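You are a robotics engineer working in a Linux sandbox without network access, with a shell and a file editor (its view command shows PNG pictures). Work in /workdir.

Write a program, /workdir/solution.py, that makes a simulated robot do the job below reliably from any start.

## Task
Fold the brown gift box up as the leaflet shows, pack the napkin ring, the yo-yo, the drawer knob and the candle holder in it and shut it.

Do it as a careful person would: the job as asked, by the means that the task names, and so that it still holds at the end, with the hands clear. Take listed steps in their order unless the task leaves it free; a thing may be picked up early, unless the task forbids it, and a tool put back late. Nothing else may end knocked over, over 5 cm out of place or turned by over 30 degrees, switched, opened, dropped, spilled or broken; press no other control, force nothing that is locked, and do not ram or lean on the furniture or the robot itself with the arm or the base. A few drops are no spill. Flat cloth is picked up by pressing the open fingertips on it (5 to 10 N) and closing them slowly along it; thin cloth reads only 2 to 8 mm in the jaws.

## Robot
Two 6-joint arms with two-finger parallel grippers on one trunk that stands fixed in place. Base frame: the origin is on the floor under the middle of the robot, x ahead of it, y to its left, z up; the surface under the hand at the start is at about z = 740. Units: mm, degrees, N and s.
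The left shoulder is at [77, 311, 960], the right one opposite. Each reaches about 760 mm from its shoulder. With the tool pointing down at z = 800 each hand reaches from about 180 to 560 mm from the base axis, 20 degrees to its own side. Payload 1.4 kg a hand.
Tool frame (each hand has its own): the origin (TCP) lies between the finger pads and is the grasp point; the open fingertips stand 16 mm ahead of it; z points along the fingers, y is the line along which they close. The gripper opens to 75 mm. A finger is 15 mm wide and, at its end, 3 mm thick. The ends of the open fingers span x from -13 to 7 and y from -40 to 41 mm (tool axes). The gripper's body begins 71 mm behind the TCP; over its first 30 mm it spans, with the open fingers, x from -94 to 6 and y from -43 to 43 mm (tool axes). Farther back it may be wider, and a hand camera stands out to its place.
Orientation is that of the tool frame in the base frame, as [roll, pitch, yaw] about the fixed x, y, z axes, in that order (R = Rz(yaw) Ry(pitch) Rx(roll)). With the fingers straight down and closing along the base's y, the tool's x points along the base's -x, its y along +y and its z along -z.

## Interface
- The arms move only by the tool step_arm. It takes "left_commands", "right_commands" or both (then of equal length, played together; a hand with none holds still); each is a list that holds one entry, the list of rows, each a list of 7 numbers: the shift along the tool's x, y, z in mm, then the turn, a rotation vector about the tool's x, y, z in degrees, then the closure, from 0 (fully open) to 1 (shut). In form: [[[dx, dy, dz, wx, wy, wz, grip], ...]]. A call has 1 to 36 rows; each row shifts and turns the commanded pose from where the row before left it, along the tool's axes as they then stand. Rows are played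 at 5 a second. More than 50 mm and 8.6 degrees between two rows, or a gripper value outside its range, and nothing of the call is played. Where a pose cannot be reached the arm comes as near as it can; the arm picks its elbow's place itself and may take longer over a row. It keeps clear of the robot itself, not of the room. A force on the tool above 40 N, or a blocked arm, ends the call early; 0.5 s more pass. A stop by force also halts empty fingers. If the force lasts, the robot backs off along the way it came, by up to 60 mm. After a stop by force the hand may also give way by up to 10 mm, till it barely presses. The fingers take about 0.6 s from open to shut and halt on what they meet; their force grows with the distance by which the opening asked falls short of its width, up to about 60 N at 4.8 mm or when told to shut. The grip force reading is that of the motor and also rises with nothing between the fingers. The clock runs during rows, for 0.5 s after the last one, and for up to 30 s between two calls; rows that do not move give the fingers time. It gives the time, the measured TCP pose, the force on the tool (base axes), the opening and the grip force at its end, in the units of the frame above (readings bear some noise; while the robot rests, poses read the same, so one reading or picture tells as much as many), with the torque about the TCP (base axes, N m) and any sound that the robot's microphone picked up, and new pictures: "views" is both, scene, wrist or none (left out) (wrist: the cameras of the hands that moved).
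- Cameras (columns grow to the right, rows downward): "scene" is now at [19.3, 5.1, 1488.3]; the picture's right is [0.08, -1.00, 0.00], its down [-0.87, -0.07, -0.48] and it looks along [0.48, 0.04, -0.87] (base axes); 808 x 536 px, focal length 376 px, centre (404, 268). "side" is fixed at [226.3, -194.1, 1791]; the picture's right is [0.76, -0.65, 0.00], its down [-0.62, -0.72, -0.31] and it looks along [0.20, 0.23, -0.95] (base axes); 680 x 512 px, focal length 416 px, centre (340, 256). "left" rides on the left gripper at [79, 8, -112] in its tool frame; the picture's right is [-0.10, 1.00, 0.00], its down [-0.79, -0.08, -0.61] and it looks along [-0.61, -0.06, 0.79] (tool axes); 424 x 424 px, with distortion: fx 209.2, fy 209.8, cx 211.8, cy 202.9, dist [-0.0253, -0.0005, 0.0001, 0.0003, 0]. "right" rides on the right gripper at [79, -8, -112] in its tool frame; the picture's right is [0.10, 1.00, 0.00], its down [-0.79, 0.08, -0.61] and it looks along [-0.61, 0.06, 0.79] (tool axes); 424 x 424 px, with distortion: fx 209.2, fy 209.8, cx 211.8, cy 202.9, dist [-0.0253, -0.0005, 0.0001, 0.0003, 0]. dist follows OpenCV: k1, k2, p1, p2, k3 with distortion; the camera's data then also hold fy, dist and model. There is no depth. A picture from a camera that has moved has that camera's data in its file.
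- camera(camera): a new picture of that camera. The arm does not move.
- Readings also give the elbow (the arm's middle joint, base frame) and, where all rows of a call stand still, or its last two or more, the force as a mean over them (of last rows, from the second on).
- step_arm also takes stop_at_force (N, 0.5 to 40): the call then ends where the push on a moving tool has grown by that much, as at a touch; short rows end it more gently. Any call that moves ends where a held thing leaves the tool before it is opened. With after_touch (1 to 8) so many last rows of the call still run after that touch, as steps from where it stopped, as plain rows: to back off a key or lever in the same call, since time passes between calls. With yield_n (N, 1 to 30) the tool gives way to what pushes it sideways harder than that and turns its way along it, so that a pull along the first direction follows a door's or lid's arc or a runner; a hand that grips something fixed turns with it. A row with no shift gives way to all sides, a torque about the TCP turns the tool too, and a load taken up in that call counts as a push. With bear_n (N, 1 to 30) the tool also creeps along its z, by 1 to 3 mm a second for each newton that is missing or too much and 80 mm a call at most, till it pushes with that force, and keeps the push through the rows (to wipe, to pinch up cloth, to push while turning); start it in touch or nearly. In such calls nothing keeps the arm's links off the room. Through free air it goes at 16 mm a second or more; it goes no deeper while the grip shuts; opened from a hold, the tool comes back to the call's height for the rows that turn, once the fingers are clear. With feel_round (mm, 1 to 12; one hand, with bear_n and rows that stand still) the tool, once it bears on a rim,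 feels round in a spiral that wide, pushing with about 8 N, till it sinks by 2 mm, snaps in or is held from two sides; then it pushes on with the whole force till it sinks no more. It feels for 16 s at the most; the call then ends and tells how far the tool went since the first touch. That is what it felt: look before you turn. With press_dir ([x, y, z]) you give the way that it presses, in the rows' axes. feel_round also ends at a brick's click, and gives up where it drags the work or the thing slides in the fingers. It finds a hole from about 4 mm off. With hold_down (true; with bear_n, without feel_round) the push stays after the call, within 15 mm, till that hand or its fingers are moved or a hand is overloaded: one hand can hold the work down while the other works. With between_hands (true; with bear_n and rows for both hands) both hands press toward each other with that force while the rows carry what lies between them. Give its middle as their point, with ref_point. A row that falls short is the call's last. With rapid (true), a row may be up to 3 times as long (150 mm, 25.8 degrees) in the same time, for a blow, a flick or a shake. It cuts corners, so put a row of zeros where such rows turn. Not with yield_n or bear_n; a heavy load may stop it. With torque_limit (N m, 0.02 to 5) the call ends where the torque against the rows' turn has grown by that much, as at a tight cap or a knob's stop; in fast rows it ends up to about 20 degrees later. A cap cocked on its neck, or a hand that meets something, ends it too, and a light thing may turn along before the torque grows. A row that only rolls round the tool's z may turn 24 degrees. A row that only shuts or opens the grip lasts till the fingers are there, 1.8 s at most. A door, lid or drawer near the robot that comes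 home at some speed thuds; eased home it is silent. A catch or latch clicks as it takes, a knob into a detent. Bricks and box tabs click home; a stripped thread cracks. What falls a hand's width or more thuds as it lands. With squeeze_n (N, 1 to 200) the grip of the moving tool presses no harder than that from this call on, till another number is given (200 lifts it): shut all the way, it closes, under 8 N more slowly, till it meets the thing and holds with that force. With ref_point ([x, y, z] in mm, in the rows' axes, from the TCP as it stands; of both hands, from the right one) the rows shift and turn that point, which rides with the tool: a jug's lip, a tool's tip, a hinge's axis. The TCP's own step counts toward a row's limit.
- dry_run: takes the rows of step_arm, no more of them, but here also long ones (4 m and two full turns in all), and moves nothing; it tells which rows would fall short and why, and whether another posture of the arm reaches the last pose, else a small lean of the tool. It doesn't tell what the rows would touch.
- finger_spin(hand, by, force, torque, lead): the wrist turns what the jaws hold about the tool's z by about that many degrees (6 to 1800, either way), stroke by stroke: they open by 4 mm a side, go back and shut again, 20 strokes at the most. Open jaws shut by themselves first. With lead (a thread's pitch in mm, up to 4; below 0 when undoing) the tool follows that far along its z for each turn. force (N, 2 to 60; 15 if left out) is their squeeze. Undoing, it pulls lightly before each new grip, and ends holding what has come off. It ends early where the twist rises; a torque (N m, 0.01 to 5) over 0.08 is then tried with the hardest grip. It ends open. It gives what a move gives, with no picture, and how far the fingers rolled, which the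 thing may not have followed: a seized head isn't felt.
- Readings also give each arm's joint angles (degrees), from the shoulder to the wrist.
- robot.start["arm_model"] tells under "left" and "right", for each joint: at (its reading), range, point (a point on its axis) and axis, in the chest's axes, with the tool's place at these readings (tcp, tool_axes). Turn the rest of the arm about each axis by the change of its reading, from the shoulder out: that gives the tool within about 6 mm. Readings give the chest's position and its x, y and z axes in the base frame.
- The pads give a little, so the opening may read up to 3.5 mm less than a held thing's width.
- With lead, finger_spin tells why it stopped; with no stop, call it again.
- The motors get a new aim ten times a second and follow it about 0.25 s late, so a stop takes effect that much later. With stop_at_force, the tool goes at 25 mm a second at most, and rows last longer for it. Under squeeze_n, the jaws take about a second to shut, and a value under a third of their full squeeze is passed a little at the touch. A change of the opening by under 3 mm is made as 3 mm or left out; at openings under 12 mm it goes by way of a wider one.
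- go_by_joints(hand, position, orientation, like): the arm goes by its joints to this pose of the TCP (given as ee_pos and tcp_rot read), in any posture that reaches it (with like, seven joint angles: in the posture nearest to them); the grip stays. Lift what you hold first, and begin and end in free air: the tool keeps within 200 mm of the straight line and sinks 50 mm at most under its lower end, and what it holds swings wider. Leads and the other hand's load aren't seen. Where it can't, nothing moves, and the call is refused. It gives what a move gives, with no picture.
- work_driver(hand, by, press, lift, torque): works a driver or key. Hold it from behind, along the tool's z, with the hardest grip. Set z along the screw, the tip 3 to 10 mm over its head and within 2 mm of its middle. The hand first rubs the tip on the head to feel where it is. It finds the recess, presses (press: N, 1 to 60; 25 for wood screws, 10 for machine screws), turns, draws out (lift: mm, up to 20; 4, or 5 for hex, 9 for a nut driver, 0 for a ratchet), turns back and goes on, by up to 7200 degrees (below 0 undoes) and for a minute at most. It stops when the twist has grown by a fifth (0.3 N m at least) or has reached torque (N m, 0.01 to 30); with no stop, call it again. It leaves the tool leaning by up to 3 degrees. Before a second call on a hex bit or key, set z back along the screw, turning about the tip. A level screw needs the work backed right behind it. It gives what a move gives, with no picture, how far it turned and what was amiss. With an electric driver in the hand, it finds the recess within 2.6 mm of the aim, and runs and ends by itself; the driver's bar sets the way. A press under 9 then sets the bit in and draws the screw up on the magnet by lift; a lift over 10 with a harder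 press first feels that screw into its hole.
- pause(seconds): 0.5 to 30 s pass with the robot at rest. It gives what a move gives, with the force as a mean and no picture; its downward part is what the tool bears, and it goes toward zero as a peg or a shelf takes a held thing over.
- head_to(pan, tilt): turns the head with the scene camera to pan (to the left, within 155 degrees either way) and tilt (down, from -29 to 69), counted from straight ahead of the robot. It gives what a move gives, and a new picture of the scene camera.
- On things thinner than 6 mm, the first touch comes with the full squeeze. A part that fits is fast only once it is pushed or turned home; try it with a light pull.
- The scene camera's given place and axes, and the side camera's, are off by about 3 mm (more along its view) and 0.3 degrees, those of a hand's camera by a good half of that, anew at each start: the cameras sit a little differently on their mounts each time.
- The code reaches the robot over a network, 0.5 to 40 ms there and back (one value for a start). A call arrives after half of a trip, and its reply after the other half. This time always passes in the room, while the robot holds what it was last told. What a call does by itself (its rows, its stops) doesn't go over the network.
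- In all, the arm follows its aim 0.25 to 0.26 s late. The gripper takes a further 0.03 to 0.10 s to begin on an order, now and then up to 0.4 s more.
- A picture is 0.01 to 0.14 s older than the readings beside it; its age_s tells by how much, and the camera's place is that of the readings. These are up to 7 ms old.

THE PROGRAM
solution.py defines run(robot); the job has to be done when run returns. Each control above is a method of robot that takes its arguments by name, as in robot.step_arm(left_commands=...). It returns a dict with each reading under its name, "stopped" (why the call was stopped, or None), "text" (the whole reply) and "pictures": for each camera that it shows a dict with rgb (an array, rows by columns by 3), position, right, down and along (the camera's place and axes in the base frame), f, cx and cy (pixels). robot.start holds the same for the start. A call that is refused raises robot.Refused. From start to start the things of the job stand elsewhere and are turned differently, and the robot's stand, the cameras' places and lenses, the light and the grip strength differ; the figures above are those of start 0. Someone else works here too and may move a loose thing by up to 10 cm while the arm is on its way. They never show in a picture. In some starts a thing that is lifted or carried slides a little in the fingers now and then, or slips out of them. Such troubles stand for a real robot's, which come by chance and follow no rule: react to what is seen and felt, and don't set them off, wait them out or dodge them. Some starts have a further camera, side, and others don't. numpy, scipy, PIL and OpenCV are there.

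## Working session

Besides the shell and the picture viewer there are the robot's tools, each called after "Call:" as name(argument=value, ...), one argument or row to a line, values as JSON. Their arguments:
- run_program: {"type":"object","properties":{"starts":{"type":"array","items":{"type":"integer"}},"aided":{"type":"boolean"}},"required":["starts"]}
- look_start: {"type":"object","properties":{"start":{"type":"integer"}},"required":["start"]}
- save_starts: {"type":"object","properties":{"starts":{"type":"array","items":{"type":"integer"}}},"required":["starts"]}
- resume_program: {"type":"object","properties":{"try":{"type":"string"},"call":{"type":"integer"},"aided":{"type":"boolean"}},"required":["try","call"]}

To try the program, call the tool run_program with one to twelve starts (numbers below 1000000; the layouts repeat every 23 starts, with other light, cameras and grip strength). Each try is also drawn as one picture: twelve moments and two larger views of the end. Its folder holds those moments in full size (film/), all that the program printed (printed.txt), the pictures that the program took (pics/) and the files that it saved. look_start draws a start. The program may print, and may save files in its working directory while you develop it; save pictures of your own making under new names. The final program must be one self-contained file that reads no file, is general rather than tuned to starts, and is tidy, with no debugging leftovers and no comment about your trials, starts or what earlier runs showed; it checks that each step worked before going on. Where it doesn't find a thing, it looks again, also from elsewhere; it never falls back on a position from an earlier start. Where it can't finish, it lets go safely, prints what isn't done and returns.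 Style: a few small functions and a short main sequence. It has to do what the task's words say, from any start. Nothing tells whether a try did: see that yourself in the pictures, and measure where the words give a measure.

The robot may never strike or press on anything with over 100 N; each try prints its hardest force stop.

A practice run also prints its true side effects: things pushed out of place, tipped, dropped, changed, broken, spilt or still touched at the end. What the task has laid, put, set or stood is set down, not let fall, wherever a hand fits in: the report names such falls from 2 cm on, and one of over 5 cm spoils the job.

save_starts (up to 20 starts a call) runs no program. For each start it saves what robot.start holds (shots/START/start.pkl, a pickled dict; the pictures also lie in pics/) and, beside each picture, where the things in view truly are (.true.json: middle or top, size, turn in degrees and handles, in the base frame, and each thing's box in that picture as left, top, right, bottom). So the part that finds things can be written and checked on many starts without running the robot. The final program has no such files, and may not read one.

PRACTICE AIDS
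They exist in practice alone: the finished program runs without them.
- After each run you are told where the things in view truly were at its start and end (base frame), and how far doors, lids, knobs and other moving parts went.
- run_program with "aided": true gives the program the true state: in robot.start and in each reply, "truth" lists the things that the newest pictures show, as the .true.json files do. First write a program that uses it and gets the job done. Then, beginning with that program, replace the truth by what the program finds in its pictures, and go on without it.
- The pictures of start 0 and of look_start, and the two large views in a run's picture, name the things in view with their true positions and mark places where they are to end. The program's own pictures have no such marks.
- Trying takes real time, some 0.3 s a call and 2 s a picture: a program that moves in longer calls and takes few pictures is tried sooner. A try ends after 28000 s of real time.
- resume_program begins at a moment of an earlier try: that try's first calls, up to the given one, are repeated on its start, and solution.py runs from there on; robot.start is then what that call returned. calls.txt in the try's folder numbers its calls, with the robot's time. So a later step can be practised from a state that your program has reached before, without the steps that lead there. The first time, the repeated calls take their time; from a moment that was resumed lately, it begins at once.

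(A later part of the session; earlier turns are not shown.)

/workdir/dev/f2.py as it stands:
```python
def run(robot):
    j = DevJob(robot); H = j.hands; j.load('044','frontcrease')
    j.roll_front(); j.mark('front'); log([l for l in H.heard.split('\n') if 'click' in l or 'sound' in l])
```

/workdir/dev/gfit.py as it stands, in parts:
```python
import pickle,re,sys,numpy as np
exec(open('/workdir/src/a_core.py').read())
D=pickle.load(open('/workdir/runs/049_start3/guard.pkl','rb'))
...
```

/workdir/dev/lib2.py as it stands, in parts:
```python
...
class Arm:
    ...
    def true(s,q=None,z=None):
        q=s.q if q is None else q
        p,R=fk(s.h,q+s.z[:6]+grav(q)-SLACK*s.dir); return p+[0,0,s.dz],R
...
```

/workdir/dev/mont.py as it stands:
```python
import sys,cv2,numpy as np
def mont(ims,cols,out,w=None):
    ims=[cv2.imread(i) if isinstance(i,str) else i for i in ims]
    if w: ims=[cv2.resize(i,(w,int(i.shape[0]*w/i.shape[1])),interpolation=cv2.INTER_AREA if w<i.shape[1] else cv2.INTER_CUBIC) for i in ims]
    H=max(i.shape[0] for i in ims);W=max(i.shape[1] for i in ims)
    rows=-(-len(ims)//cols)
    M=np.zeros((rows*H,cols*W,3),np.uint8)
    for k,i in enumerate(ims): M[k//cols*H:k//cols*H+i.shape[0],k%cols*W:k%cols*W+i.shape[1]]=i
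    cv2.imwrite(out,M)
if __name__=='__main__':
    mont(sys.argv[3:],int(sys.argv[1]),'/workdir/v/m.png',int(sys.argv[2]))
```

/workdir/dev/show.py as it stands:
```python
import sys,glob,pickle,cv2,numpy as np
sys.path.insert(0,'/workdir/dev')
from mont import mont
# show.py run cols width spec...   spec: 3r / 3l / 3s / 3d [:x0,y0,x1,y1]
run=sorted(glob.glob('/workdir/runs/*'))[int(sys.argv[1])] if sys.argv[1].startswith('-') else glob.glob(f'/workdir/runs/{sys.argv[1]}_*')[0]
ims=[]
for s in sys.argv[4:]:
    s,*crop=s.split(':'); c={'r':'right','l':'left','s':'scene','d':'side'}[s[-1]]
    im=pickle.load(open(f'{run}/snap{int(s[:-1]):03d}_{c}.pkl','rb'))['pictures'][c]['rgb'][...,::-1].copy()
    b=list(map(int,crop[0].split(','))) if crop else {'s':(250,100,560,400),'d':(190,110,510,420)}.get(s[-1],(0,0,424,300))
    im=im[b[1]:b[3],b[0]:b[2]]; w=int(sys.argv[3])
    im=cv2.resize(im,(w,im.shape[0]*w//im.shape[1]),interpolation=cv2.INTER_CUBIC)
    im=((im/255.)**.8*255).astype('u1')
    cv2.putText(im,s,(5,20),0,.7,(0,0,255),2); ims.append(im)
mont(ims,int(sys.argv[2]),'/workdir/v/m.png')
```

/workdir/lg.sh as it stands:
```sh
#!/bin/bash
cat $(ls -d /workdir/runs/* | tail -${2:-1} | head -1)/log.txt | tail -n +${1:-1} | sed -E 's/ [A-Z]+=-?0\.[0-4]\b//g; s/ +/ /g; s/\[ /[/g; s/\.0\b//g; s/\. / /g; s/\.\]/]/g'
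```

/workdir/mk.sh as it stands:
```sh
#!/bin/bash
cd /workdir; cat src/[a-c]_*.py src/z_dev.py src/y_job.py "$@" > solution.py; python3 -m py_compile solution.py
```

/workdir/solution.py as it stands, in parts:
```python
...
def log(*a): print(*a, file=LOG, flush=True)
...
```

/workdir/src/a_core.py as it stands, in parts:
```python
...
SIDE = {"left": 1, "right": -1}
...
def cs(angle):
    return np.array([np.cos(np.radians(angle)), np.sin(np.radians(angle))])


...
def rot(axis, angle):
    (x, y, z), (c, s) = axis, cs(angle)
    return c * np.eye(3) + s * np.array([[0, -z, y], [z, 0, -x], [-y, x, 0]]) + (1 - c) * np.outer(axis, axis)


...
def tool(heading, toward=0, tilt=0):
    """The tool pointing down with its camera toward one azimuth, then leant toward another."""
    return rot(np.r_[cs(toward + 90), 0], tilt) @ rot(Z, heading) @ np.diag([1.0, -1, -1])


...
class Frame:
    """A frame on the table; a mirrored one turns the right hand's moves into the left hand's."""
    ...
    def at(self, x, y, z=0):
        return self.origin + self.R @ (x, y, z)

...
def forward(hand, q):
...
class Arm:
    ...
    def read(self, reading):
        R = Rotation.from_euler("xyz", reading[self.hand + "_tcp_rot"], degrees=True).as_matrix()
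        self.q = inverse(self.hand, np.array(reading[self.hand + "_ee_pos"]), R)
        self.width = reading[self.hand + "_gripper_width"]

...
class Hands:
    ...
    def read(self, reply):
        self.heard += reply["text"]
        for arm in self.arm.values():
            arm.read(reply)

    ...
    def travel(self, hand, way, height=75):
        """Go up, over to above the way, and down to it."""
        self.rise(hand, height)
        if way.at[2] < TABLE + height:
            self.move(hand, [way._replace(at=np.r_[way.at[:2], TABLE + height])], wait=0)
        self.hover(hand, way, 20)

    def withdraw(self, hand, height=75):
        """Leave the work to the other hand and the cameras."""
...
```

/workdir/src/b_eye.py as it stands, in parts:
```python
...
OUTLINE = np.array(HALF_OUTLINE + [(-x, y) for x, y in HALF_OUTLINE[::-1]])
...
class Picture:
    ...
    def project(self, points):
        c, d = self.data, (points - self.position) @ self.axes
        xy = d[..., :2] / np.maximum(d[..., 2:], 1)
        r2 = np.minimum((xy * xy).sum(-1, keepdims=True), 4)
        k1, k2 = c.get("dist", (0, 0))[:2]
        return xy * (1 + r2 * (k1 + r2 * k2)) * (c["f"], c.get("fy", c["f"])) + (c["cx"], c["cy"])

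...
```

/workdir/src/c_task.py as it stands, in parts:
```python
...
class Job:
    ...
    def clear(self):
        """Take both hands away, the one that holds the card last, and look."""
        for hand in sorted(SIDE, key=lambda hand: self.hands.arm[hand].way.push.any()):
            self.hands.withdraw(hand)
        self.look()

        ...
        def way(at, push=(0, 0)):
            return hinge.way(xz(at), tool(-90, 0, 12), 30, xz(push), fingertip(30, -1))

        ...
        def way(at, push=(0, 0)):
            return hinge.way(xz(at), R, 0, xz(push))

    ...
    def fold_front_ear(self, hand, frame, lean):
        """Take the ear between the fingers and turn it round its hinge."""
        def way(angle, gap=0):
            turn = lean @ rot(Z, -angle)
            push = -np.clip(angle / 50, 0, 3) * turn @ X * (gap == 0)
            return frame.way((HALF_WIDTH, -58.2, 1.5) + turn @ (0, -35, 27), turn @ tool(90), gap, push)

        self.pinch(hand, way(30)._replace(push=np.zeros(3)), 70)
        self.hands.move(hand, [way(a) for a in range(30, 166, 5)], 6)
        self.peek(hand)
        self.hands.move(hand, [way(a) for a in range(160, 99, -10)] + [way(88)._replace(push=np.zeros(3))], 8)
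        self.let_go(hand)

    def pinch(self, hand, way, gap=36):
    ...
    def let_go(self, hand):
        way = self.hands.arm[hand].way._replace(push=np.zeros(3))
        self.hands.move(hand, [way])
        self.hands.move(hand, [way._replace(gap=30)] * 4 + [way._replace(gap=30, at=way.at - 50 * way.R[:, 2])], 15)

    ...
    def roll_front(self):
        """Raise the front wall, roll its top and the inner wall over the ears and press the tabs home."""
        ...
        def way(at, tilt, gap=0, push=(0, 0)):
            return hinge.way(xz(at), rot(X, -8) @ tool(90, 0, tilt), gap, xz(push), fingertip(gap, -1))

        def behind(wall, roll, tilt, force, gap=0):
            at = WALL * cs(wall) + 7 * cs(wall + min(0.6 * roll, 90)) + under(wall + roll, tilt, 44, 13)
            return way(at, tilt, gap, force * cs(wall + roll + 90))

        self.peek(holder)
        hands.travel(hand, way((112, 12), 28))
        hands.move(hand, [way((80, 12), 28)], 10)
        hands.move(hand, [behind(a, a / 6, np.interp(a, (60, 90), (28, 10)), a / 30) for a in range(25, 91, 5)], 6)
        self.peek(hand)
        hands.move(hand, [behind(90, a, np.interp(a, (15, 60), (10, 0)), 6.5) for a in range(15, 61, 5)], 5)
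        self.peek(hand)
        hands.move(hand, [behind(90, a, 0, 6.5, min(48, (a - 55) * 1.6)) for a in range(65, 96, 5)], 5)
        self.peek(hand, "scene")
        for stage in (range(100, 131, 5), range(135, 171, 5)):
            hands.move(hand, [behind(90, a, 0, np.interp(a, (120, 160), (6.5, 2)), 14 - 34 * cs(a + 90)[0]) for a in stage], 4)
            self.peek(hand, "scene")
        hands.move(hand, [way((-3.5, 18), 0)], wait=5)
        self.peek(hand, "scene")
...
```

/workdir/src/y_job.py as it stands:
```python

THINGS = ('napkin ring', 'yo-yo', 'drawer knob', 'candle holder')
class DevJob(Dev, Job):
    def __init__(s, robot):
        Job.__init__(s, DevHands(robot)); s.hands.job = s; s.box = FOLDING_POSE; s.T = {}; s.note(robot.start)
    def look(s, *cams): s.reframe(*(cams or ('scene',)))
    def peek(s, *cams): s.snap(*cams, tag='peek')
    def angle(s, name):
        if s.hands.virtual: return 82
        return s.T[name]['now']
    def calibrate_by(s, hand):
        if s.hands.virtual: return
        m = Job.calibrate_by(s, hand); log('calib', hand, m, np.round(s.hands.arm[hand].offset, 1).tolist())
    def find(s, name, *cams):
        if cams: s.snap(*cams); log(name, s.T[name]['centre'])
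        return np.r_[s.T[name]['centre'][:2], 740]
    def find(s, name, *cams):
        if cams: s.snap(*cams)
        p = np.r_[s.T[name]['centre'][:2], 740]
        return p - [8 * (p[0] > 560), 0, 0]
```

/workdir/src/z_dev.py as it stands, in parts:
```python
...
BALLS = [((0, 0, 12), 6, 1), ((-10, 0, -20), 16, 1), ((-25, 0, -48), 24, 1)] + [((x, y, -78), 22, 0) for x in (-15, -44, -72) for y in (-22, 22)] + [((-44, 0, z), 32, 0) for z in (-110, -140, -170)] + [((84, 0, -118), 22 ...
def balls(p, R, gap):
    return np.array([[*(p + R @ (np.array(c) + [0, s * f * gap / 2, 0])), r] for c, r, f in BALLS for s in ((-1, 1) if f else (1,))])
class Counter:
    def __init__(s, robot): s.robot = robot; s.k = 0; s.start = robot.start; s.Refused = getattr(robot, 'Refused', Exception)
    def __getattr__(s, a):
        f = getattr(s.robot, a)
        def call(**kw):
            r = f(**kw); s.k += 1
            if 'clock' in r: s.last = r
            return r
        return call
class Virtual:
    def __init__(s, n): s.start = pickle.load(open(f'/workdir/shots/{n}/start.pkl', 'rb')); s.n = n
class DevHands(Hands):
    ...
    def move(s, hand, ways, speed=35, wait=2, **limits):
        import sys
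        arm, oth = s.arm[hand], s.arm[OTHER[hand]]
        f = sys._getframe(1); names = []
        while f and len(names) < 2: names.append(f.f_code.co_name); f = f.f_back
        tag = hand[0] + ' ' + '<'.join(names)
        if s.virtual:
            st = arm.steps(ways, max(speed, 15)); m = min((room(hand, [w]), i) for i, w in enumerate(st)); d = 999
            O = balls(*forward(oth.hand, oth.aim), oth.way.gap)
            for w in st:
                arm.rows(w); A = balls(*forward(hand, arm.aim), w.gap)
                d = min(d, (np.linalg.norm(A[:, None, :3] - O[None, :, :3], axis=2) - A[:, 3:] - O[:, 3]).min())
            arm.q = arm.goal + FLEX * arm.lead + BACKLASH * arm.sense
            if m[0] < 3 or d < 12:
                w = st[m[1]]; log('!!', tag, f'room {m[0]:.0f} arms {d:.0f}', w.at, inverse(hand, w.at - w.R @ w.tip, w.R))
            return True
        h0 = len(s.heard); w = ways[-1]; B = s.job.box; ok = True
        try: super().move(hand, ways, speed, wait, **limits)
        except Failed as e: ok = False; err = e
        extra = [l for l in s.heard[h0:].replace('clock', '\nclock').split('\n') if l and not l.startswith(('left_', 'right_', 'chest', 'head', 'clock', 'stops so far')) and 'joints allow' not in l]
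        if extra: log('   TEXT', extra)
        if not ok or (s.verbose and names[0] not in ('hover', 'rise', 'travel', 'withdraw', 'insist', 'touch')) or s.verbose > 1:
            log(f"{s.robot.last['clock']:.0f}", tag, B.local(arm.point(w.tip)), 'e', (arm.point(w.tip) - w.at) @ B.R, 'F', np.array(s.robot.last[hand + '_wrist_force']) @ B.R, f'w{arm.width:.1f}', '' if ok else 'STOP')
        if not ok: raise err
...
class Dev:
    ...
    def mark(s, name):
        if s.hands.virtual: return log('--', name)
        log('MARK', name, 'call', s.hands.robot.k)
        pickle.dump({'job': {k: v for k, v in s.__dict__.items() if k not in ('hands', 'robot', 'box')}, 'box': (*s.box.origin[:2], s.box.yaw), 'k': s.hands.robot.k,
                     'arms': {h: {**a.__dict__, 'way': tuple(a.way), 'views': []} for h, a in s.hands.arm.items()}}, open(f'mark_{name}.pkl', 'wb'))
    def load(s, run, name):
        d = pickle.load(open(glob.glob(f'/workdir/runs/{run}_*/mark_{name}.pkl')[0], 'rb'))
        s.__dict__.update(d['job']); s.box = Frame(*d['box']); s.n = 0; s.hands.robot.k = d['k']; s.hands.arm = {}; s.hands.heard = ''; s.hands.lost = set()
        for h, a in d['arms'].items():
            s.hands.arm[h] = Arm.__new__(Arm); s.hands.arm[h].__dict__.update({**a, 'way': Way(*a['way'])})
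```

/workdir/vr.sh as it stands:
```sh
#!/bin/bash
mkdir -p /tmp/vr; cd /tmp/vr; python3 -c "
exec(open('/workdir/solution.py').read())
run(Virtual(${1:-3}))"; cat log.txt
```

```bash
cd /workdir; python3 - <<'E'
s=open('src/z_dev.py').read()
a=s.index('def balls('); b=s.index('class Counter')
s=s[:a]+'''BALLS += [((x, y * k, z), r, 0) for x, y, z, r in ((-88, 50, -64, 12), (12, 46, -60, 10), (-40, 52, -70, 14), (-64, 50, -68, 12), (-14, 50, -66, 12)) for k in (1, -1)]
def balls(hand, q, gap):
    p, R = forward(hand, q); out = [[*(p + R @ (np.array(c) + [0, s * f * gap / 2, 0])), r] for c, r, f in BALLS for s in ((-1, 1) if f else (1,))]
    R = rot(Z, -SIDE[hand] * q[0]); p = np.array([60, 300 * SIDE[hand], 960]) + R @ (20, 0, 0)
    for bend, link, bs in ((q[1], (0, 0, 264), []), (q[2] - 90, (245, 0, 60), [(-121, 0, 14, 52)]), (q[3], (74, 0, 0), [(7, 0, 67, 34), (-26, 0, 66, 34), (-60, 0, 9, 47)])):
        R = R @ rot(Y, bend); p = p + R @ link; out += [[*(p + R @ b[:3]), b[3]] for b in bs]
    return np.array(out)
'''+s[b:]
s=s.replace("balls(*forward(oth.hand, oth.aim), oth.way.gap)","balls(oth.hand, oth.aim, oth.way.gap)").replace("balls(*forward(hand, arm.aim), w.gap)","balls(hand, arm.aim, w.gap)")
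open('src/z_dev.py','w').write(s)
s=open('src/y_job.py').read()
s=s.replace("if s.hands.virtual: return 82","if s.hands.virtual: return getattr(s, 'va', {}).get(name, 82)")
open('src/y_job.py','w').write(s)
E
cat > dev/v1.py <<'E'
def run(robot):
    j = DevJob(robot); j.box = Frame(452,3,-89); j.va={'right side':68}; j.clear(); j.roll_front()
E
./mk.sh dev/v1.py; ./vr.sh; sed -i 's/rot(X, -8) @ tool(90, 0, tilt)/rot(X, -22) @ tool(90, 0, tilt)/' src/c_task.py; ./mk.sh dev/v1.py; echo; ./vr.sh
```

```text
!! l roll_front<run room 36 arms 10 [419.  57. 811.] [ 36.  43.  80.  52.  84. -53.]
!! l roll_front<run room 37 arms 5 [420.  57. 809.] [ 36.  42.  82.  51.  84. -52.]
!! l roll_front<run room 41 arms 8 [427.  58. 789.] [ 37.  42.  87.  46.  84. -51.]
!! l roll_front<run room 43 arms 6 [421.  57. 769.] [ 37.  44.  89.  43.  84. -51.]
!! l roll_front<run room 49 arms 3 [393.  57. 758.] [ 38.  44.  92.  39.  84. -51.]
!! l let_go<roll_front room 49 arms 3 [393.  57. 758.] [ 38.  44.  92.  39.  84. -51.]
!! l let_go<roll_front room 40 arms 3 [393.  64. 808.] [ 37.  38.  90.  48.  84. -51.]
```

```bash
cd /workdir; ./mk.sh dev/f2.py; cat >> solution.py <<'E'
E
python3 - <<'E'
s=open('/workdir/mk.sh').read()
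s=s.replace('"$@" > solution.py','"$@" dev/guard.py > solution.py')
open('/workdir/mk.sh','w').write(s)
open('/workdir/dev/guard.py','w').write('''
_run = run
def run(robot):
    try: _run(robot)
    except Failed as e:
        import traceback; log('FAILED', e, [f.name for f in traceback.extract_tb(e.__traceback__)][2:-1])
''')
E
./mk.sh dev/f2.py
```

```text
(no output)
```

Call:
resume_program(
  try="044_start3",
  call=219,
  aided=true,
)

```text
start 3: the program ran to its end; ended at 452 s after 22 calls; force stops 0; side effects: gift box front is still touched; gift box inner is still touched; gift box right side is still touched; picture: runs/050_start3/film.png
truly, at the start (base frame, mm): brown gift box middle [391.0, -45.0, 741.0], turned -92.0 degrees; napkin ring middle [543.0, 216.0, 754.0], turned -150.0 degrees; brown gift box inside top [393.0, -45.0, 743.0], turned -92.0 degrees; yo-yo middle [321.0, 174.0, 754.0], turned -76.0 degrees; drawer knob middle [587.0, -268.0, 753.0], turned -73.0 degrees; candle holder middle [376.0, -261.0, 753.0], turned 103.0 degrees; brown gift box left front ear middle [308.0, 71.0, 741.0], turned to -0.0 degrees (shut 90.0, open 0.0); brown gift box right front ear middle [301.0, -157.0, 741.0], turned to -0.0 degrees (shut 90.0, open 0.0); brown gift box inner wall middle [256.0, -42.0, 741.0], turned to -0.0 degrees (shut 90.0, open 0.0); brown gift box left side middle [394.0, 69.0, 741.0], turned to 0.0 degrees (shut 90.0, open 0.0); brown gift box wall top middle [281.0, -42.0, 741.0], turned to -0.0 degrees (shut 90.0, open 0.0); brown gift box right side middle [388.0, -159.0, 741.0], turned to 0.0 degrees (shut 90.0, open 0.0); brown gift box front wall middle [307.0, -43.0, 741.0], turned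 to -0.0 degrees (shut 90.0, open 0.0); brown gift box right back ear middle [472.0, -161.0, 741.0], turned to 0.0 degrees (shut 90.0, open 0.0); brown gift box left back ear middle [478.0, 66.0, 741.0], turned to 0.0 degrees (shut 90.0, open 0.0); brown gift box back wall middle [476.0, -48.0, 741.0], turned to -0.0 degrees (shut 90.0, open 0.0)
truly, at the end (base frame, mm): brown gift box middle [450.0, 8.0, 741.0], turned -90.0 degrees; napkin ring middle [450.0, 347.0, 754.0], turned -145.0 degrees; brown gift box inside top [452.0, 8.0, 743.0], turned -90.0 degrees; yo-yo middle [337.0, 344.0, 754.0], turned -77.0 degrees; drawer knob middle [461.0, -379.0, 753.0], turned -77.0 degrees; candle holder middle [322.0, -382.0, 753.0], turned 104.0 degrees; brown gift box left front ear middle [392.0, 71.0, 765.0], turned to 89.5 degrees (shut 90.0, open 0.0); brown gift box right side middle [450.0, -83.0, 764.0], turned to 90.9 degrees (shut 90.0, open 0.0); brown gift box right back ear middle [508.0, -58.0, 763.0], turned to 91.0 degrees (shut 90.0, open 0.0); brown gift box inner wall middle [402.0, 8.0, 767.0], turned to 76.6 degrees (shut 90.0, open 0.0); brown gift box wall top middle [391.0, 8.0, 787.0], turned to 84.2 degrees (shut 90.0, open 0.0); brown gift box front wall middle [388.0, 8.0, 764.0], turned to 88.3 degrees (shut 90.0, open 0.0); brown gift box left side middle [450.0, 100.0, 764.0], turned to 88.6 degrees (shut 90.0, open 0.0); brown gift box right front ear middle [392.0, -55.0, 764.0], turned to 89.5 degrees (shut 90.0, open 0.0); brown gift box back wall middle [534.0, 8.0, 742.0], turned to 0.2 degrees (shut 90.0, open 0.0); brown gift box left back ear middle [511.0, 75.0, 764.0], turned to 84.7 degrees (shut 90.0, open 0.0)
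truly, parts that move: brown gift box left front ear turns from 90 (shut) to 0 (open) degrees: -0 at the start, -0 to 97.3 on the way, 89.5 at the end; brown gift box right front ear turns from 90 (shut) to 0 (open) degrees: -0 at the start, -0 to 100 on the way, 89.5 at the end; brown gift box inner wall turns from 90 (shut) to 0 (open) degrees: -0 at the start, -0 to 76.6 on the way, 76.6 at the end; brown gift box left side turns from 90 (shut) to 0 (open) degrees: 0 at the start, 0 to 89.9 on the way, 88.6 at the end; brown gift box wall top turns from 90 (shut) to 0 (open) degrees: -0 at the start, -0 to 91.6 on the way, 84.2 at the end; brown gift box right side turns from 90 (shut) to 0 (open) degrees: 0 at the start, 0 to 90.9 on the way, 90.9 at the end; brown gift box front wall turns from 90 (shut) to 0 (open) degrees: -0 at the start, -0 to 91 on the way, 88.3 at the end; brown gift box right back ear turns from 90 (shut) to 0 (open) degrees: 0 at the start, 0 to 91.1 on the way, 91 at the end
```

```bash
cd /workdir; ./lg.sh
```

```text
424 r pinch<hold_side [98 17 15] e [1 2 -1] F [2 -3 0] w2.1 
426 r hold_side<roll_front [89 21 17] e [-2 6 -0] F [2 1 14] w2.1 
 #0 peek [451, 9, 742] -90 0 FW=20 LBE=85 RBE=91 RFE=86 RS=90
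434 l roll_front<run [-55 -152 6] e [0 -11 -6] F [-2 -6 6] w0 
441 l roll_front<run [-53 -56 84] e [2 -0 -1] F [-1 -6 -0] w0 
 #1 peek [451, 8, 741] -91 0 FW=91 IW=6 LBE=85 LFE=91 LS=81 RBE=91 RFE=90 RS=90 WT=7
444 l roll_front<run [-53 -30 69] e [2 2 -3] F [-0 -5 3] w0 
 #2 peek [451, 8, 741] -91 0 FW=91 IW=12 LBE=85 LFE=97 LS=81 RBE=91 RFE=100 RS=90 WT=46
447 l roll_front<run [-53 -24 44] e [2 1 -8] F [1 1 5] w47.9 
 #3 peek [451, 8, 741] -91 0 FW=86 IW=12 LBE=85 LFE=91 LS=89 RBE=91 RFE=89 RS=91 WT=92
450 l roll_front<run [-53 -30 29] e [2 -1 -3] F [0 2 5] w39.2 
 #4 peek [450, 8, 741] -90 0 FW=87 IW=39 LBE=85 LFE=89 LS=90 RBE=91 RFE=90 RS=91 WT=90
 TEXT ['stopped in row 10 (left hand): the held thing left the tool; the commanded pose is now the measured one']
452 l roll_front<run [-54 -47 19] e [1 -2 3] F [0 -1 2] w20.3 STOP
FAILED the left arm was stopped ['roll_front', 'move', 'move']
```

```bash
cd /workdir; python3 - <<'E'
s=open('src/c_task.py').read()
a=s.index('        hands.move(hand, [behind(90, a, np.interp(a, (15, 60)'); b=s.index('        self.let_go(hand)\n        hands.withdraw(hand)')
s=s[:a]+'''        hands.move(hand, [behind(90, a, np.interp(a, (15, 60), (10, 0)), 5.5, np.clip((a - 55) * 1.6, 0, 52))
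                          for a in range(15, 146, 5)], 5)
        self.peek(hand)
        hands.move(hand, [way((-9, 19), 0)], 10, wait=5)
        self.peek(hand, "scene")
'''+s[b:]
s=s.replace("7 * cs(wall + min(0.6 * roll, 90))","7 * cs(wall + min(0.8 * roll, 90))")
open('src/c_task.py','w').write(s)
E
./mk.sh dev/f2.py
```

```text
(no output)
```

Call:
resume_program(
  try="044_start3",
  call=219,
  aided=true,
)

```text
start 3: the program ran to its end; ended at 468 s after 27 calls; force stops 0; side effects: none; picture: runs/051_start3/film.png
truly, at the start (base frame, mm): brown gift box middle [391.0, -45.0, 741.0], turned -92.0 degrees; napkin ring middle [543.0, 216.0, 754.0], turned -150.0 degrees; brown gift box inside top [393.0, -45.0, 743.0], turned -92.0 degrees; yo-yo middle [321.0, 174.0, 754.0], turned -76.0 degrees; drawer knob middle [587.0, -268.0, 753.0], turned -73.0 degrees; candle holder middle [376.0, -261.0, 753.0], turned 103.0 degrees; brown gift box left front ear middle [308.0, 71.0, 741.0], turned to -0.0 degrees (shut 90.0, open 0.0); brown gift box right front ear middle [301.0, -157.0, 741.0], turned to -0.0 degrees (shut 90.0, open 0.0); brown gift box inner wall middle [256.0, -42.0, 741.0], turned to -0.0 degrees (shut 90.0, open 0.0); brown gift box left side middle [394.0, 69.0, 741.0], turned to 0.0 degrees (shut 90.0, open 0.0); brown gift box wall top middle [281.0, -42.0, 741.0], turned to -0.0 degrees (shut 90.0, open 0.0); brown gift box right side middle [388.0, -159.0, 741.0], turned to 0.0 degrees (shut 90.0, open 0.0); brown gift box front wall middle [307.0, -43.0, 741.0], turned to -0.0 degrees (shut 90.0, open 0.0); brown gift box right back ear middle [472.0, -161.0, 741.0], turned to 0.0 degrees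 (shut 90.0, open 0.0); brown gift box left back ear middle [478.0, 66.0, 741.0], turned to 0.0 degrees (shut 90.0, open 0.0); brown gift box back wall middle [476.0, -48.0, 741.0], turned to -0.0 degrees (shut 90.0, open 0.0)
truly, at the end (base frame, mm): brown gift box middle [451.0, 9.0, 741.0], turned -91.0 degrees; napkin ring middle [450.0, 347.0, 754.0], turned -145.0 degrees; brown gift box inside top [453.0, 9.0, 743.0], turned -91.0 degrees; yo-yo middle [337.0, 344.0, 754.0], turned -77.0 degrees; drawer knob middle [461.0, -379.0, 753.0], turned -77.0 degrees; candle holder middle [322.0, -382.0, 753.0], turned 104.0 degrees; brown gift box left side middle [452.0, 104.0, 764.0], turned to 81.3 degrees (shut 90.0, open 0.0); brown gift box left front ear middle [392.0, 76.0, 768.0], turned to 85.5 degrees (shut 90.0, open 0.0); brown gift box right side middle [450.0, -88.0, 764.0], turned to 77.5 degrees (shut 90.0, open 0.0); brown gift box right front ear middle [391.0, -59.0, 770.0], turned to 87.8 degrees (shut 90.0, open 0.0); brown gift box left back ear middle [513.0, 78.0, 767.0], turned to 84.7 degrees (shut 90.0, open 0.0); brown gift box inner wall middle [383.0, 9.0, 791.0], turned to 58.7 degrees (shut 90.0, open 0.0); brown gift box wall top middle [362.0, 10.0, 780.0], turned to 50.0 degrees (shut 90.0, open 0.0); brown gift box right back ear middle [508.0, -63.0, 769.0], turned to 90.9 degrees (shut 90.0, open 0.0); brown gift box front wall middle [375.0, 9.0, 759.0], turned to 50.6 degrees (shut 90.0, open 0.0); box leaflet middle [725.0, 321.0, 873.0], turned -81.0 degrees
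truly, parts that move: brown gift box left front ear turns from 90 (shut) to 0 (open) degrees: -0 at the start, -0 to 90.7 on the way, 85.5 at the end; brown gift box right front ear turns from 90 (shut) to 0 (open) degrees: -0 at the start, -0 to 90 on the way, 87.8 at the end; brown gift box inner wall turns from 90 (shut) to 0 (open) degrees: -0 at the start, -0 to 111.1 on the way, 58.7 at the end; brown gift box left side turns from 90 (shut) to 0 (open) degrees: 0 at the start, 0 to 90 on the way, 81.3 at the end; brown gift box wall top turns from 90 (shut) to 0 (open) degrees: -0 at the start, -0 to 97.7 on the way, 50 at the end; brown gift box right side turns from 90 (shut) to 0 (open) degrees: 0 at the start, 0 to 91.5 on the way, 77.5 at the end; brown gift box front wall turns from 90 (shut) to 0 (open) degrees: -0 at the start, -0 to 90.5 on the way, 50.6 at the end; brown gift box right back ear turns from 90 (shut) to 0 (open) degrees: 0 at the start, 0 to 91.1 on the way, 90.9 at the end
```

```bash
cd /workdir; ./lg.sh 6
```

```text
 #1 peek [452, 9, 741] -91 0 FW=90 IW=6 LBE=85 LFE=91 LS=81 RBE=91 RFE=90 RS=91 WT=6
448 l roll_front<run [-52 -36 19] e [3 -3 -4] F [1 4 4] w52.5 
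 #2 peek [452, 9, 741] -91 0 FW=88 IW=52 LBE=85 LFE=90 LS=90 RBE=91 RFE=90 RS=91 WT=98
450 l roll_front<run [-54 -59 18] e [1 -6 -1] F [-0 -4 2] w8.4 
 #3 peek [451, 9, 741] -91 0 FW=90 IW=111 LBE=85 LFE=90 LS=88 RBE=91 RFE=90 RS=91 WT=69
451 l let_go<roll_front [-54 -59 18] e [1 -6 -1] F [0 -5 0] w8.4 
454 l let_go<roll_front [-71 -55 64] e [3 -3 -1] F [1 -1 -0] w30.4 
462 r let_go<roll_front [90 17 15] e [-1 2 -2] F [1 0 1] w2.1 
464 r let_go<roll_front [92 7 63] e [2 0 -3] F [0 1 -1] w30.1 
 #4 [451, 9, 741] -91 0 FW=51 IW=59 LBE=85 LFE=86 LS=81 RBE=91 RFE=88 RS=78 WT=50
MARK front call 246
[]
```

```bash
cd /workdir; python3 - <<'E'
s=open('src/c_task.py').read()
s=s.replace('''        hands.move(hand, [way((-9, 19), 0)], 10, wait=5)
        self.peek(hand, "scene")
''','''        hands.move(hand, [way((-7, 20), 0)], 10, wait=8, squeeze_n=14)
        self.peek(hand, "scene")
        hands.move(hand, [way((-4, 18), 0, 0, (0, -8))], 10, wait=3)
        self.peek(hand, "scene")
''')
open('src/c_task.py','w').write(s)
E
./mk.sh dev/f2.py
```

```text
(no output)
```

Call:
resume_program(
  try="044_start3",
  call=219,
  aided=true,
)

```text
start 3: the program ran to its end; ended at 471 s after 30 calls; force stops 0; side effects: none; picture: runs/052_start3/film.png
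truly, at the start (base frame, mm): brown gift box middle [391.0, -45.0, 741.0], turned -92.0 degrees; napkin ring middle [543.0, 216.0, 754.0], turned -150.0 degrees; brown gift box inside top [393.0, -45.0, 743.0], turned -92.0 degrees; yo-yo middle [321.0, 174.0, 754.0], turned -76.0 degrees; drawer knob middle [587.0, -268.0, 753.0], turned -73.0 degrees; candle holder middle [376.0, -261.0, 753.0], turned 103.0 degrees; brown gift box left front ear middle [308.0, 71.0, 741.0], turned to -0.0 degrees (shut 90.0, open 0.0); brown gift box right front ear middle [301.0, -157.0, 741.0], turned to -0.0 degrees (shut 90.0, open 0.0); brown gift box inner wall middle [256.0, -42.0, 741.0], turned to -0.0 degrees (shut 90.0, open 0.0); brown gift box left side middle [394.0, 69.0, 741.0], turned to 0.0 degrees (shut 90.0, open 0.0); brown gift box wall top middle [281.0, -42.0, 741.0], turned to -0.0 degrees (shut 90.0, open 0.0); brown gift box right side middle [388.0, -159.0, 741.0], turned to 0.0 degrees (shut 90.0, open 0.0); brown gift box front wall middle [307.0, -43.0, 741.0], turned to -0.0 degrees (shut 90.0, open 0.0); brown gift box right back ear middle [472.0, -161.0, 741.0], turned to 0.0 degrees (shut 90.0, open 0.0); brown gift box left back ear middle [478.0, 66.0, 741.0], turned to 0.0 degrees (shut 90.0, open 0.0); brown gift box back wall middle [476.0, -48.0, 741.0], turned to -0.0 degrees (shut 90.0, open 0.0)
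truly, at the end (base frame, mm): brown gift box middle [452.0, 9.0, 741.0], turned -90.0 degrees; napkin ring middle [450.0, 347.0, 754.0], turned -145.0 degrees; brown gift box inside top [454.0, 9.0, 743.0], turned -90.0 degrees; yo-yo middle [337.0, 344.0, 754.0], turned -77.0 degrees; drawer knob middle [461.0, -379.0, 753.0], turned -77.0 degrees; candle holder middle [322.0, -382.0, 753.0], turned 104.0 degrees; brown gift box left side middle [453.0, 104.0, 764.0], turned to 81.2 degrees (shut 90.0, open 0.0); brown gift box left front ear middle [393.0, 76.0, 768.0], turned to 86.9 degrees (shut 90.0, open 0.0); brown gift box right side middle [452.0, -90.0, 763.0], turned to 71.8 degrees (shut 90.0, open 0.0); brown gift box right front ear middle [392.0, -62.0, 772.0], turned to 86.9 degrees (shut 90.0, open 0.0); brown gift box inner wall middle [381.0, 9.0, 798.0], turned to 30.5 degrees (shut 90.0, open 0.0); brown gift box left back ear middle [513.0, 79.0, 768.0], turned to 84.7 degrees (shut 90.0, open 0.0); brown gift box right back ear middle [510.0, -66.0, 771.0], turned to 91.0 degrees (shut 90.0, open 0.0); brown gift box wall top middle [364.0, 9.0, 780.0], turned to 56.4 degrees (shut 90.0, open 0.0); brown gift box front wall middle [377.0, 9.0, 759.0], turned to 51.5 degrees (shut 90.0, open 0.0); box leaflet middle [725.0, 318.0, 873.0], turned -81.0 degrees
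truly, parts that move: brown gift box left front ear turns from 90 (shut) to 0 (open) degrees: -0 at the start, -0 to 90.7 on the way, 86.9 at the end; brown gift box right front ear turns from 90 (shut) to 0 (open) degrees: -0 at the start, -0 to 90 on the way, 86.9 at the end; brown gift box inner wall turns from 90 (shut) to 0 (open) degrees: -0 at the start, -0 to 57.7 on the way, 30.5 at the end; brown gift box left side turns from 90 (shut) to 0 (open) degrees: 0 at the start, 0 to 90.1 on the way, 81.2 at the end; brown gift box wall top turns from 90 (shut) to 0 (open) degrees: -0 at the start, -0 to 97.9 on the way, 56.4 at the end; brown gift box right side turns from 90 (shut) to 0 (open) degrees: 0 at the start, 0 to 91.5 on the way, 71.8 at the end; brown gift box front wall turns from 90 (shut) to 0 (open) degrees: -0 at the start, -0 to 90.5 on the way, 51.5 at the end; brown gift box right back ear turns from 90 (shut) to 0 (open) degrees: 0 at the start, 0 to 91.1 on the way, 91 at the end
```

```bash
cd /workdir; ./lg.sh 6
```

```text
 #1 peek [453, 8, 741] -91 0 FW=90 IW=5 LBE=85 LFE=91 LS=81 RBE=91 RFE=90 RS=91 WT=6
447 l roll_front<run [-52 -35 20] e [3 -1 -4] F [0 4 4] w52.5 
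 #2 peek [453, 9, 741] -91 0 FW=88 IW=50 LBE=85 LFE=90 LS=90 RBE=91 RFE=90 RS=91 WT=98
450 l roll_front<run [-50 -52 25] e [5 2 5] F [-0 -4 3] w22.4 
 #3 peek [452, 8, 741] -90 0 FW=90 IW=50 LBE=85 LFE=90 LS=90 RBE=91 RFE=90 RS=91 WT=98
452 l roll_front<run [-50 -53 25] e [5 4 7] F [0 2 14] w18.5 
 #4 peek [452, 8, 741] -90 0 FW=90 IW=58 LBE=85 LFE=90 LS=90 RBE=91 RFE=90 RS=91 WT=98
453 l let_go<roll_front [-51 -55 24] e [4 3 6] F [-1 1 5] w18.5 
456 l let_go<roll_front [-67 -59 68] e [7 -2 3] F [2 0 -2] w29.7 
464 r let_go<roll_front [90 17 14] e [-1 2 -3] F [0 1 2] w2.1 
466 r let_go<roll_front [92 6 62] e [2 -1 -5] F [1 0 -1] w30.1 
 #5 [452, 9, 741] -90 0 FW=52 IW=30 LBE=85 LFE=87 LS=81 RBE=91 RFE=87 RS=72 WT=56
MARK front call 249
[]
```

```bash
cd /workdir; python3 - <<'E'
s=open('src/c_task.py').read()
s=s.replace('''        hands.move(hand, [way((-7, 20), 0)], 10, wait=8, squeeze_n=14)
        self.peek(hand, "scene")
        hands.move(hand, [way((-4, 18), 0, 0, (0, -8))], 10, wait=3)
        self.peek(hand, "scene")
''','''        hands.move(hand, [way((-11, 16), 0, 8)], 10, wait=5)
        self.peek(hand, "scene")
        hands.move(hand, [way((-8, 14), 0, 8, (0, -8))], 10, wait=3)
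        self.peek(hand, "scene")
        hands.move(hand, [way((-4, 14), 0, 0, (0, -8))], 10, wait=8, squeeze_n=12)
        self.peek(hand, "scene")
''')
open('src/c_task.py','w').write(s)
E
./mk.sh dev/f2.py
```

```text
(no output)
```

Call:
resume_program(
  try="044_start3",
  call=219,
  aided=true,
)

```text
start 3: the program ran to its end; ended at 473 s after 33 calls; force stops 0; side effects: none; picture: runs/053_start3/film.png
truly, at the start (base frame, mm): brown gift box middle [391.0, -45.0, 741.0], turned -92.0 degrees; napkin ring middle [543.0, 216.0, 754.0], turned -150.0 degrees; brown gift box inside top [393.0, -45.0, 743.0], turned -92.0 degrees; yo-yo middle [321.0, 174.0, 754.0], turned -76.0 degrees; drawer knob middle [587.0, -268.0, 753.0], turned -73.0 degrees; candle holder middle [376.0, -261.0, 753.0], turned 103.0 degrees; brown gift box left front ear middle [308.0, 71.0, 741.0], turned to -0.0 degrees (shut 90.0, open 0.0); brown gift box right front ear middle [301.0, -157.0, 741.0], turned to -0.0 degrees (shut 90.0, open 0.0); brown gift box inner wall middle [256.0, -42.0, 741.0], turned to -0.0 degrees (shut 90.0, open 0.0); brown gift box left side middle [394.0, 69.0, 741.0], turned to 0.0 degrees (shut 90.0, open 0.0); brown gift box wall top middle [281.0, -42.0, 741.0], turned to -0.0 degrees (shut 90.0, open 0.0); brown gift box right side middle [388.0, -159.0, 741.0], turned to 0.0 degrees (shut 90.0, open 0.0); brown gift box front wall middle [307.0, -43.0, 741.0], turned to -0.0 degrees (shut 90.0, open 0.0); brown gift box right back ear middle [472.0, -161.0, 741.0], turned to 0.0 degrees (shut 90.0, open 0.0); brown gift box left back ear middle [478.0, 66.0, 741.0], turned to 0.0 degrees (shut 90.0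, open 0.0); brown gift box back wall middle [476.0, -48.0, 741.0], turned to -0.0 degrees (shut 90.0, open 0.0)
truly, at the end (base frame, mm): brown gift box middle [450.0, 8.0, 742.0], turned -90.0 degrees; napkin ring middle [450.0, 347.0, 754.0], turned -145.0 degrees; brown gift box inside top [452.0, 8.0, 743.0], turned -90.0 degrees; yo-yo middle [337.0, 344.0, 754.0], turned -77.0 degrees; drawer knob middle [461.0, -379.0, 753.0], turned -77.0 degrees; candle holder middle [322.0, -382.0, 753.0], turned 104.0 degrees; brown gift box left side middle [451.0, 100.0, 764.0], turned to 88.5 degrees (shut 90.0, open 0.0); brown gift box left front ear middle [392.0, 72.0, 765.0], turned to 89.6 degrees (shut 90.0, open 0.0); brown gift box right side middle [450.0, -82.0, 764.0], turned to 91.5 degrees (shut 90.0, open 0.0); brown gift box right front ear middle [392.0, -54.0, 763.0], turned to 89.6 degrees (shut 90.0, open 0.0); brown gift box left back ear middle [511.0, 75.0, 765.0], turned to 84.7 degrees (shut 90.0, open 0.0); brown gift box wall top middle [392.0, 9.0, 787.0], turned to 77.2 degrees (shut 90.0, open 0.0); brown gift box right back ear middle [508.0, -57.0, 763.0], turned to 91.0 degrees (shut 90.0, open 0.0); brown gift box front wall middle [389.0, 9.0, 764.0], turned to 89.5 degrees (shut 90.0, open 0.0); brown gift box inner wall middle [396.0, 9.0, 766.0], turned to 101.6 degrees (shut 90.0, open 0.0); box leaflet middle [724.0, 320.0, 873.0], turned -81.0 degrees
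truly, parts that move: brown gift box left front ear turns from 90 (shut) to 0 (open) degrees: -0 at the start, -0 to 90.7 on the way, 89.6 at the end; brown gift box right front ear turns from 90 (shut) to 0 (open) degrees: -0 at the start, -0 to 90 on the way, 89.6 at the end; brown gift box inner wall turns from 90 (shut) to 0 (open) degrees: -0 at the start, -0 to 109.2 on the way, 101.6 at the end; brown gift box left side turns from 90 (shut) to 0 (open) degrees: 0 at the start, 0 to 90.1 on the way, 88.5 at the end; brown gift box wall top turns from 90 (shut) to 0 (open) degrees: -0 at the start, -0 to 97.8 on the way, 77.2 at the end; brown gift box right side turns from 90 (shut) to 0 (open) degrees: 0 at the start, 0 to 91.6 on the way, 91.5 at the end; brown gift box front wall turns from 90 (shut) to 0 (open) degrees: -0 at the start, -0 to 90.5 on the way, 89.5 at the end; brown gift box right back ear turns from 90 (shut) to 0 (open) degrees: 0 at the start, 0 to 91.1 on the way, 91 at the end
```

```bash
cd /workdir; ./lg.sh 6
```

```text
 #1 peek [453, 9, 741] -91 0 FW=90 IW=6 LBE=85 LFE=91 LS=81 RBE=91 RFE=90 RS=91 WT=7
447 l roll_front<run [-51 -33 22] e [4 -0 -2] F [0 5 4] w52.5 
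 #2 peek [453, 9, 741] -91 0 FW=88 IW=46 LBE=85 LFE=90 LS=90 RBE=91 RFE=90 RS=91 WT=98
449 l roll_front<run [-53 -53 19] e [2 -3 3] F [-1 -7 5] w15.7 
 #3 peek [451, 9, 741] -90 0 FW=90 IW=86 LBE=85 LFE=90 LS=89 RBE=91 RFE=90 RS=91 WT=79
452 l roll_front<run [-53 -55 20] e [2 -1 6] F [1 1 11] w9.1 
 #4 peek [451, 9, 741] -90 0 FW=90 IW=109 LBE=85 LFE=90 LS=88 RBE=91 RFE=90 RS=91 WT=71
454 l roll_front<run [-53 -59 19] e [2 -1 5] F [1 -1 13] w9.1 
 #5 peek [451, 9, 741] -90 0 FW=90 IW=106 LBE=85 LFE=90 LS=88 RBE=91 RFE=90 RS=91 WT=75
456 l let_go<roll_front [-54 -60 18] e [1 -2 4] F [0 -0 4] w9.1 
459 l let_go<roll_front [-73 -59 58] e [0 -2 -3] F [1 -0 -2] w30.1 
466 r let_go<roll_front [90 17 15] e [-1 2 -2] F [3 -2 1] w2.1 
469 r let_go<roll_front [91 6 62] e [1 -1 -5] F [0 0 -2] w30.1 
 #6 [450, 8, 742] -90 0 FW=90 IW=102 LBE=85 LFE=90 LS=88 RBE=91 RFE=90 RS=92 WT=77
MARK front call 252
[]
```

```bash
cd /workdir; cat > dev/f2.py <<'E'
def run(robot):
    j = DevJob(robot); H = j.hands; j.load('053','front')
    w = j.box.way((30,-56,48), tool(-90,-90,10))
    H.travel('right', w._replace(at=w.at+15*Z)); j.peek('right')
    for f in (6,12,18,24):
        H.move('right',[w._replace(push=-f*Z)],5); j.peek('right')
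    j.clear(); j.mark('front')
E
./mk.sh dev/f2.py
```

```text
(no output)
```

Call:
resume_program(
  try="053_start3",
  call=252,
  aided=true,
)

```text
start 3: the program ran to its end; ended at 489 s after 14 calls; force stops 0; side effects: none; picture: runs/054_start3/film.png
truly, at the start (base frame, mm): brown gift box middle [391.0, -45.0, 741.0], turned -92.0 degrees; napkin ring middle [543.0, 216.0, 754.0], turned -150.0 degrees; brown gift box inside top [393.0, -45.0, 743.0], turned -92.0 degrees; yo-yo middle [321.0, 174.0, 754.0], turned -76.0 degrees; drawer knob middle [587.0, -268.0, 753.0], turned -73.0 degrees; candle holder middle [376.0, -261.0, 753.0], turned 103.0 degrees; brown gift box left front ear middle [308.0, 71.0, 741.0], turned to -0.0 degrees (shut 90.0, open 0.0); brown gift box right front ear middle [301.0, -157.0, 741.0], turned to -0.0 degrees (shut 90.0, open 0.0); brown gift box inner wall middle [256.0, -42.0, 741.0], turned to -0.0 degrees (shut 90.0, open 0.0); brown gift box left side middle [394.0, 69.0, 741.0], turned to 0.0 degrees (shut 90.0, open 0.0); brown gift box wall top middle [281.0, -42.0, 741.0], turned to -0.0 degrees (shut 90.0, open 0.0); brown gift box right side middle [388.0, -159.0, 741.0], turned to 0.0 degrees (shut 90.0, open 0.0); brown gift box front wall middle [307.0, -43.0, 741.0], turned to -0.0 degrees (shut 90.0, open 0.0); brown gift box right back ear middle [472.0, -161.0, 741.0], turned to 0.0 degrees (shut 90.0, open 0.0); brown gift box left back ear middle [478.0, 66.0, 741.0], turned to 0.0 degrees (shut 90.0, open 0.0); brown gift box back wall middle [476.0, -48.0, 741.0], turned to -0.0 degrees (shut 90.0, open 0.0)
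truly, at the end (base frame, mm): brown gift box middle [450.0, 8.0, 742.0], turned -90.0 degrees; napkin ring middle [450.0, 347.0, 754.0], turned -145.0 degrees; brown gift box inside top [452.0, 8.0, 743.0], turned -90.0 degrees; yo-yo middle [337.0, 344.0, 754.0], turned -77.0 degrees; drawer knob middle [461.0, -379.0, 753.0], turned -77.0 degrees; candle holder middle [322.0, -382.0, 753.0], turned 104.0 degrees; brown gift box left side middle [451.0, 100.0, 764.0], turned to 88.7 degrees (shut 90.0, open 0.0); brown gift box left front ear middle [392.0, 72.0, 765.0], turned to 89.6 degrees (shut 90.0, open 0.0); brown gift box right side middle [450.0, -83.0, 764.0], turned to 90.3 degrees (shut 90.0, open 0.0); brown gift box right front ear middle [392.0, -54.0, 764.0], turned to 89.6 degrees (shut 90.0, open 0.0); brown gift box left back ear middle [511.0, 75.0, 764.0], turned to 84.7 degrees (shut 90.0, open 0.0); brown gift box wall top middle [392.0, 9.0, 787.0], turned to 80.6 degrees (shut 90.0, open 0.0); brown gift box right back ear middle [508.0, -58.0, 764.0], turned to 91.0 degrees (shut 90.0, open 0.0); brown gift box front wall middle [389.0, 9.0, 764.0], turned to 89.4 degrees (shut 90.0, open 0.0); brown gift box inner wall middle [396.0, 9.0, 765.0], turned to 98.4 degrees (shut 90.0, open 0.0); box leaflet middle [724.0, 320.0, 873.0], turned -81.0 degrees
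truly, parts that move: brown gift box left front ear turns from 90 (shut) to 0 (open) degrees: -0 at the start, -0 to 90.7 on the way, 89.6 at the end; brown gift box right front ear turns from 90 (shut) to 0 (open) degrees: -0 at the start, -0 to 90 on the way, 89.6 at the end; brown gift box inner wall turns from 90 (shut) to 0 (open) degrees: -0 at the start, -0 to 109.2 on the way, 98.4 at the end; brown gift box left side turns from 90 (shut) to 0 (open) degrees: 0 at the start, 0 to 90.1 on the way, 88.7 at the end; brown gift box wall top turns from 90 (shut) to 0 (open) degrees: -0 at the start, -0 to 97.8 on the way, 80.6 at the end; brown gift box right side turns from 90 (shut) to 0 (open) degrees: 0 at the start, 0 to 91.6 on the way, 90.3 at the end; brown gift box front wall turns from 90 (shut) to 0 (open) degrees: -0 at the start, -0 to 90.5 on the way, 89.4 at the end; brown gift box right back ear turns from 90 (shut) to 0 (open) degrees: 0 at the start, 0 to 91.1 on the way, 91 at the end
```

```bash
cd /workdir; ./lg.sh; python3 dev/show.py -1 3 500 0r 4r 5s:320,170,500,330
```

```text
 #0 peek [450, 8, 742] -90 0 FW=90 IW=102 LBE=85 LFE=90 LS=88 RBE=91 RFE=90 RS=92 WT=77
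 TEXT ['heard: click, click']
478 r run<run [34 -64 46] e [4 -8 -2] F [-1 1 10] w0 
 #1 peek [450, 8, 742] -90 0 FW=90 IW=98 LBE=85 LFE=90 LS=89 RBE=91 RFE=90 RS=90 WT=81
480 r run<run [34 -63 46] e [4 -7 -2] F [2 -1 15] w0 
 #2 peek [450, 8, 742] -90 0 FW=90 IW=98 LBE=85 LFE=90 LS=89 RBE=91 RFE=90 RS=90 WT=81
482 r run<run [33 -63 47] e [3 -7 -1] F [1 -0 22] w0 
 #3 peek [450, 8, 742] -90 0 FW=90 IW=98 LBE=85 LFE=90 LS=89 RBE=91 RFE=90 RS=90 WT=81
483 r run<run [34 -64 45] e [4 -8 -3] F [-0 -0 28] w0 
 #4 peek [450, 8, 742] -90 0 FW=90 IW=98 LBE=85 LFE=90 LS=89 RBE=91 RFE=90 RS=90 WT=81
 #5 [450, 8, 742] -90 0 FW=89 IW=98 LBE=85 LFE=90 LS=89 RBE=91 RFE=90 RS=90 WT=81
MARK front call 266
```

View /workdir/v/m.png

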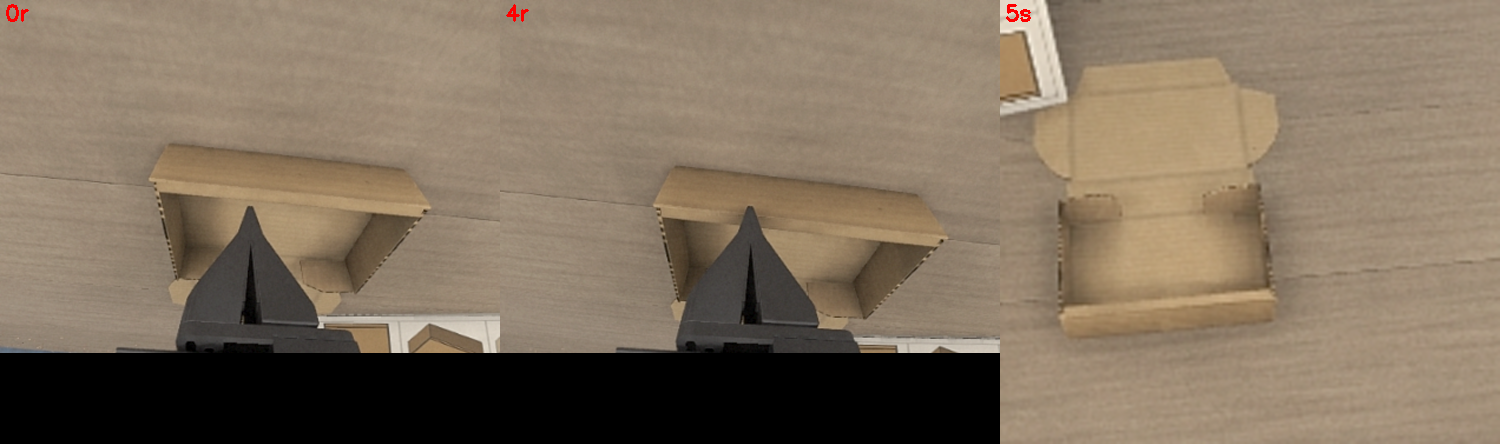

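```bash
cd /workdir; python3 - <<'E'
import json,glob,numpy as np
for n in range(23):
    L=None;B=None
    for f in glob.glob(f'shots/{n}/pics/*.true.json'):
        t=json.load(open(f)); t=t['things'] if isinstance(t,dict) else t
        for x in t:
            if 'leaflet' in x['name']: L=x
            if x['name']=='brown gift box': B=x
    if n==0: print(L)
    if L:
        c=np.array(L['centre'][:2]); a=np.radians(L['yaw']); u=np.array([np.cos(a),np.sin(a)]); w=L['size'][0]/2
        print(n,L['centre'],L['yaw'],L.get('tilt'),L['size'],'ends',(c+w*u).round(),(c-w*u).round(),'box',B['centre'][:2],B['yaw'])
    else: print(n,None)
E
```

```text
None
0 None
1 None
2 None
3 None
4 None
5 None
6 None
7 None
8 None
9 None
10 None
11 None
12 None
13 None
14 None
15 None
16 None
17 None
18 None
19 None
20 None
21 None
22 None
```

```bash
cd /workdir; python3 - <<'E'
import pickle,numpy as np,cv2,sys
exec(open('src/a_core.py').read()); exec(open('src/b_eye.py').read())
sys.path.insert(0,'dev'); from mont import mont
ims=[]
for n in range(23):
    s=pickle.load(open(f'shots/{n}/start.pkl','rb')); P=Picture(s['pictures']['scene'])
    xs=np.arange(900,150,-3.); ys=np.arange(540,-540,-3.)
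    G=np.stack([*np.meshgrid(xs,ys,indexing='ij'),np.full((len(xs),len(ys)),740.)],-1)
    uv=(P.project(G)-.5).astype('f4'); im=cv2.remap(s['pictures']['scene']['rgb'][...,::-1].copy(),uv,None,1)
    o=np.array([[(540-p[1])/3,(900-p[0])/3] for p in [Frame(445,0,-90).at(*q) for q in OUTLINE]]).astype(int)
    cv2.polylines(im,[o],True,(0,0,255),1); cv2.putText(im,str(n),(3,15),0,.5,(0,255,255),2); ims.append(im)
mont(ims,5,'v/m.png')
E
```

```text
(no output)
```

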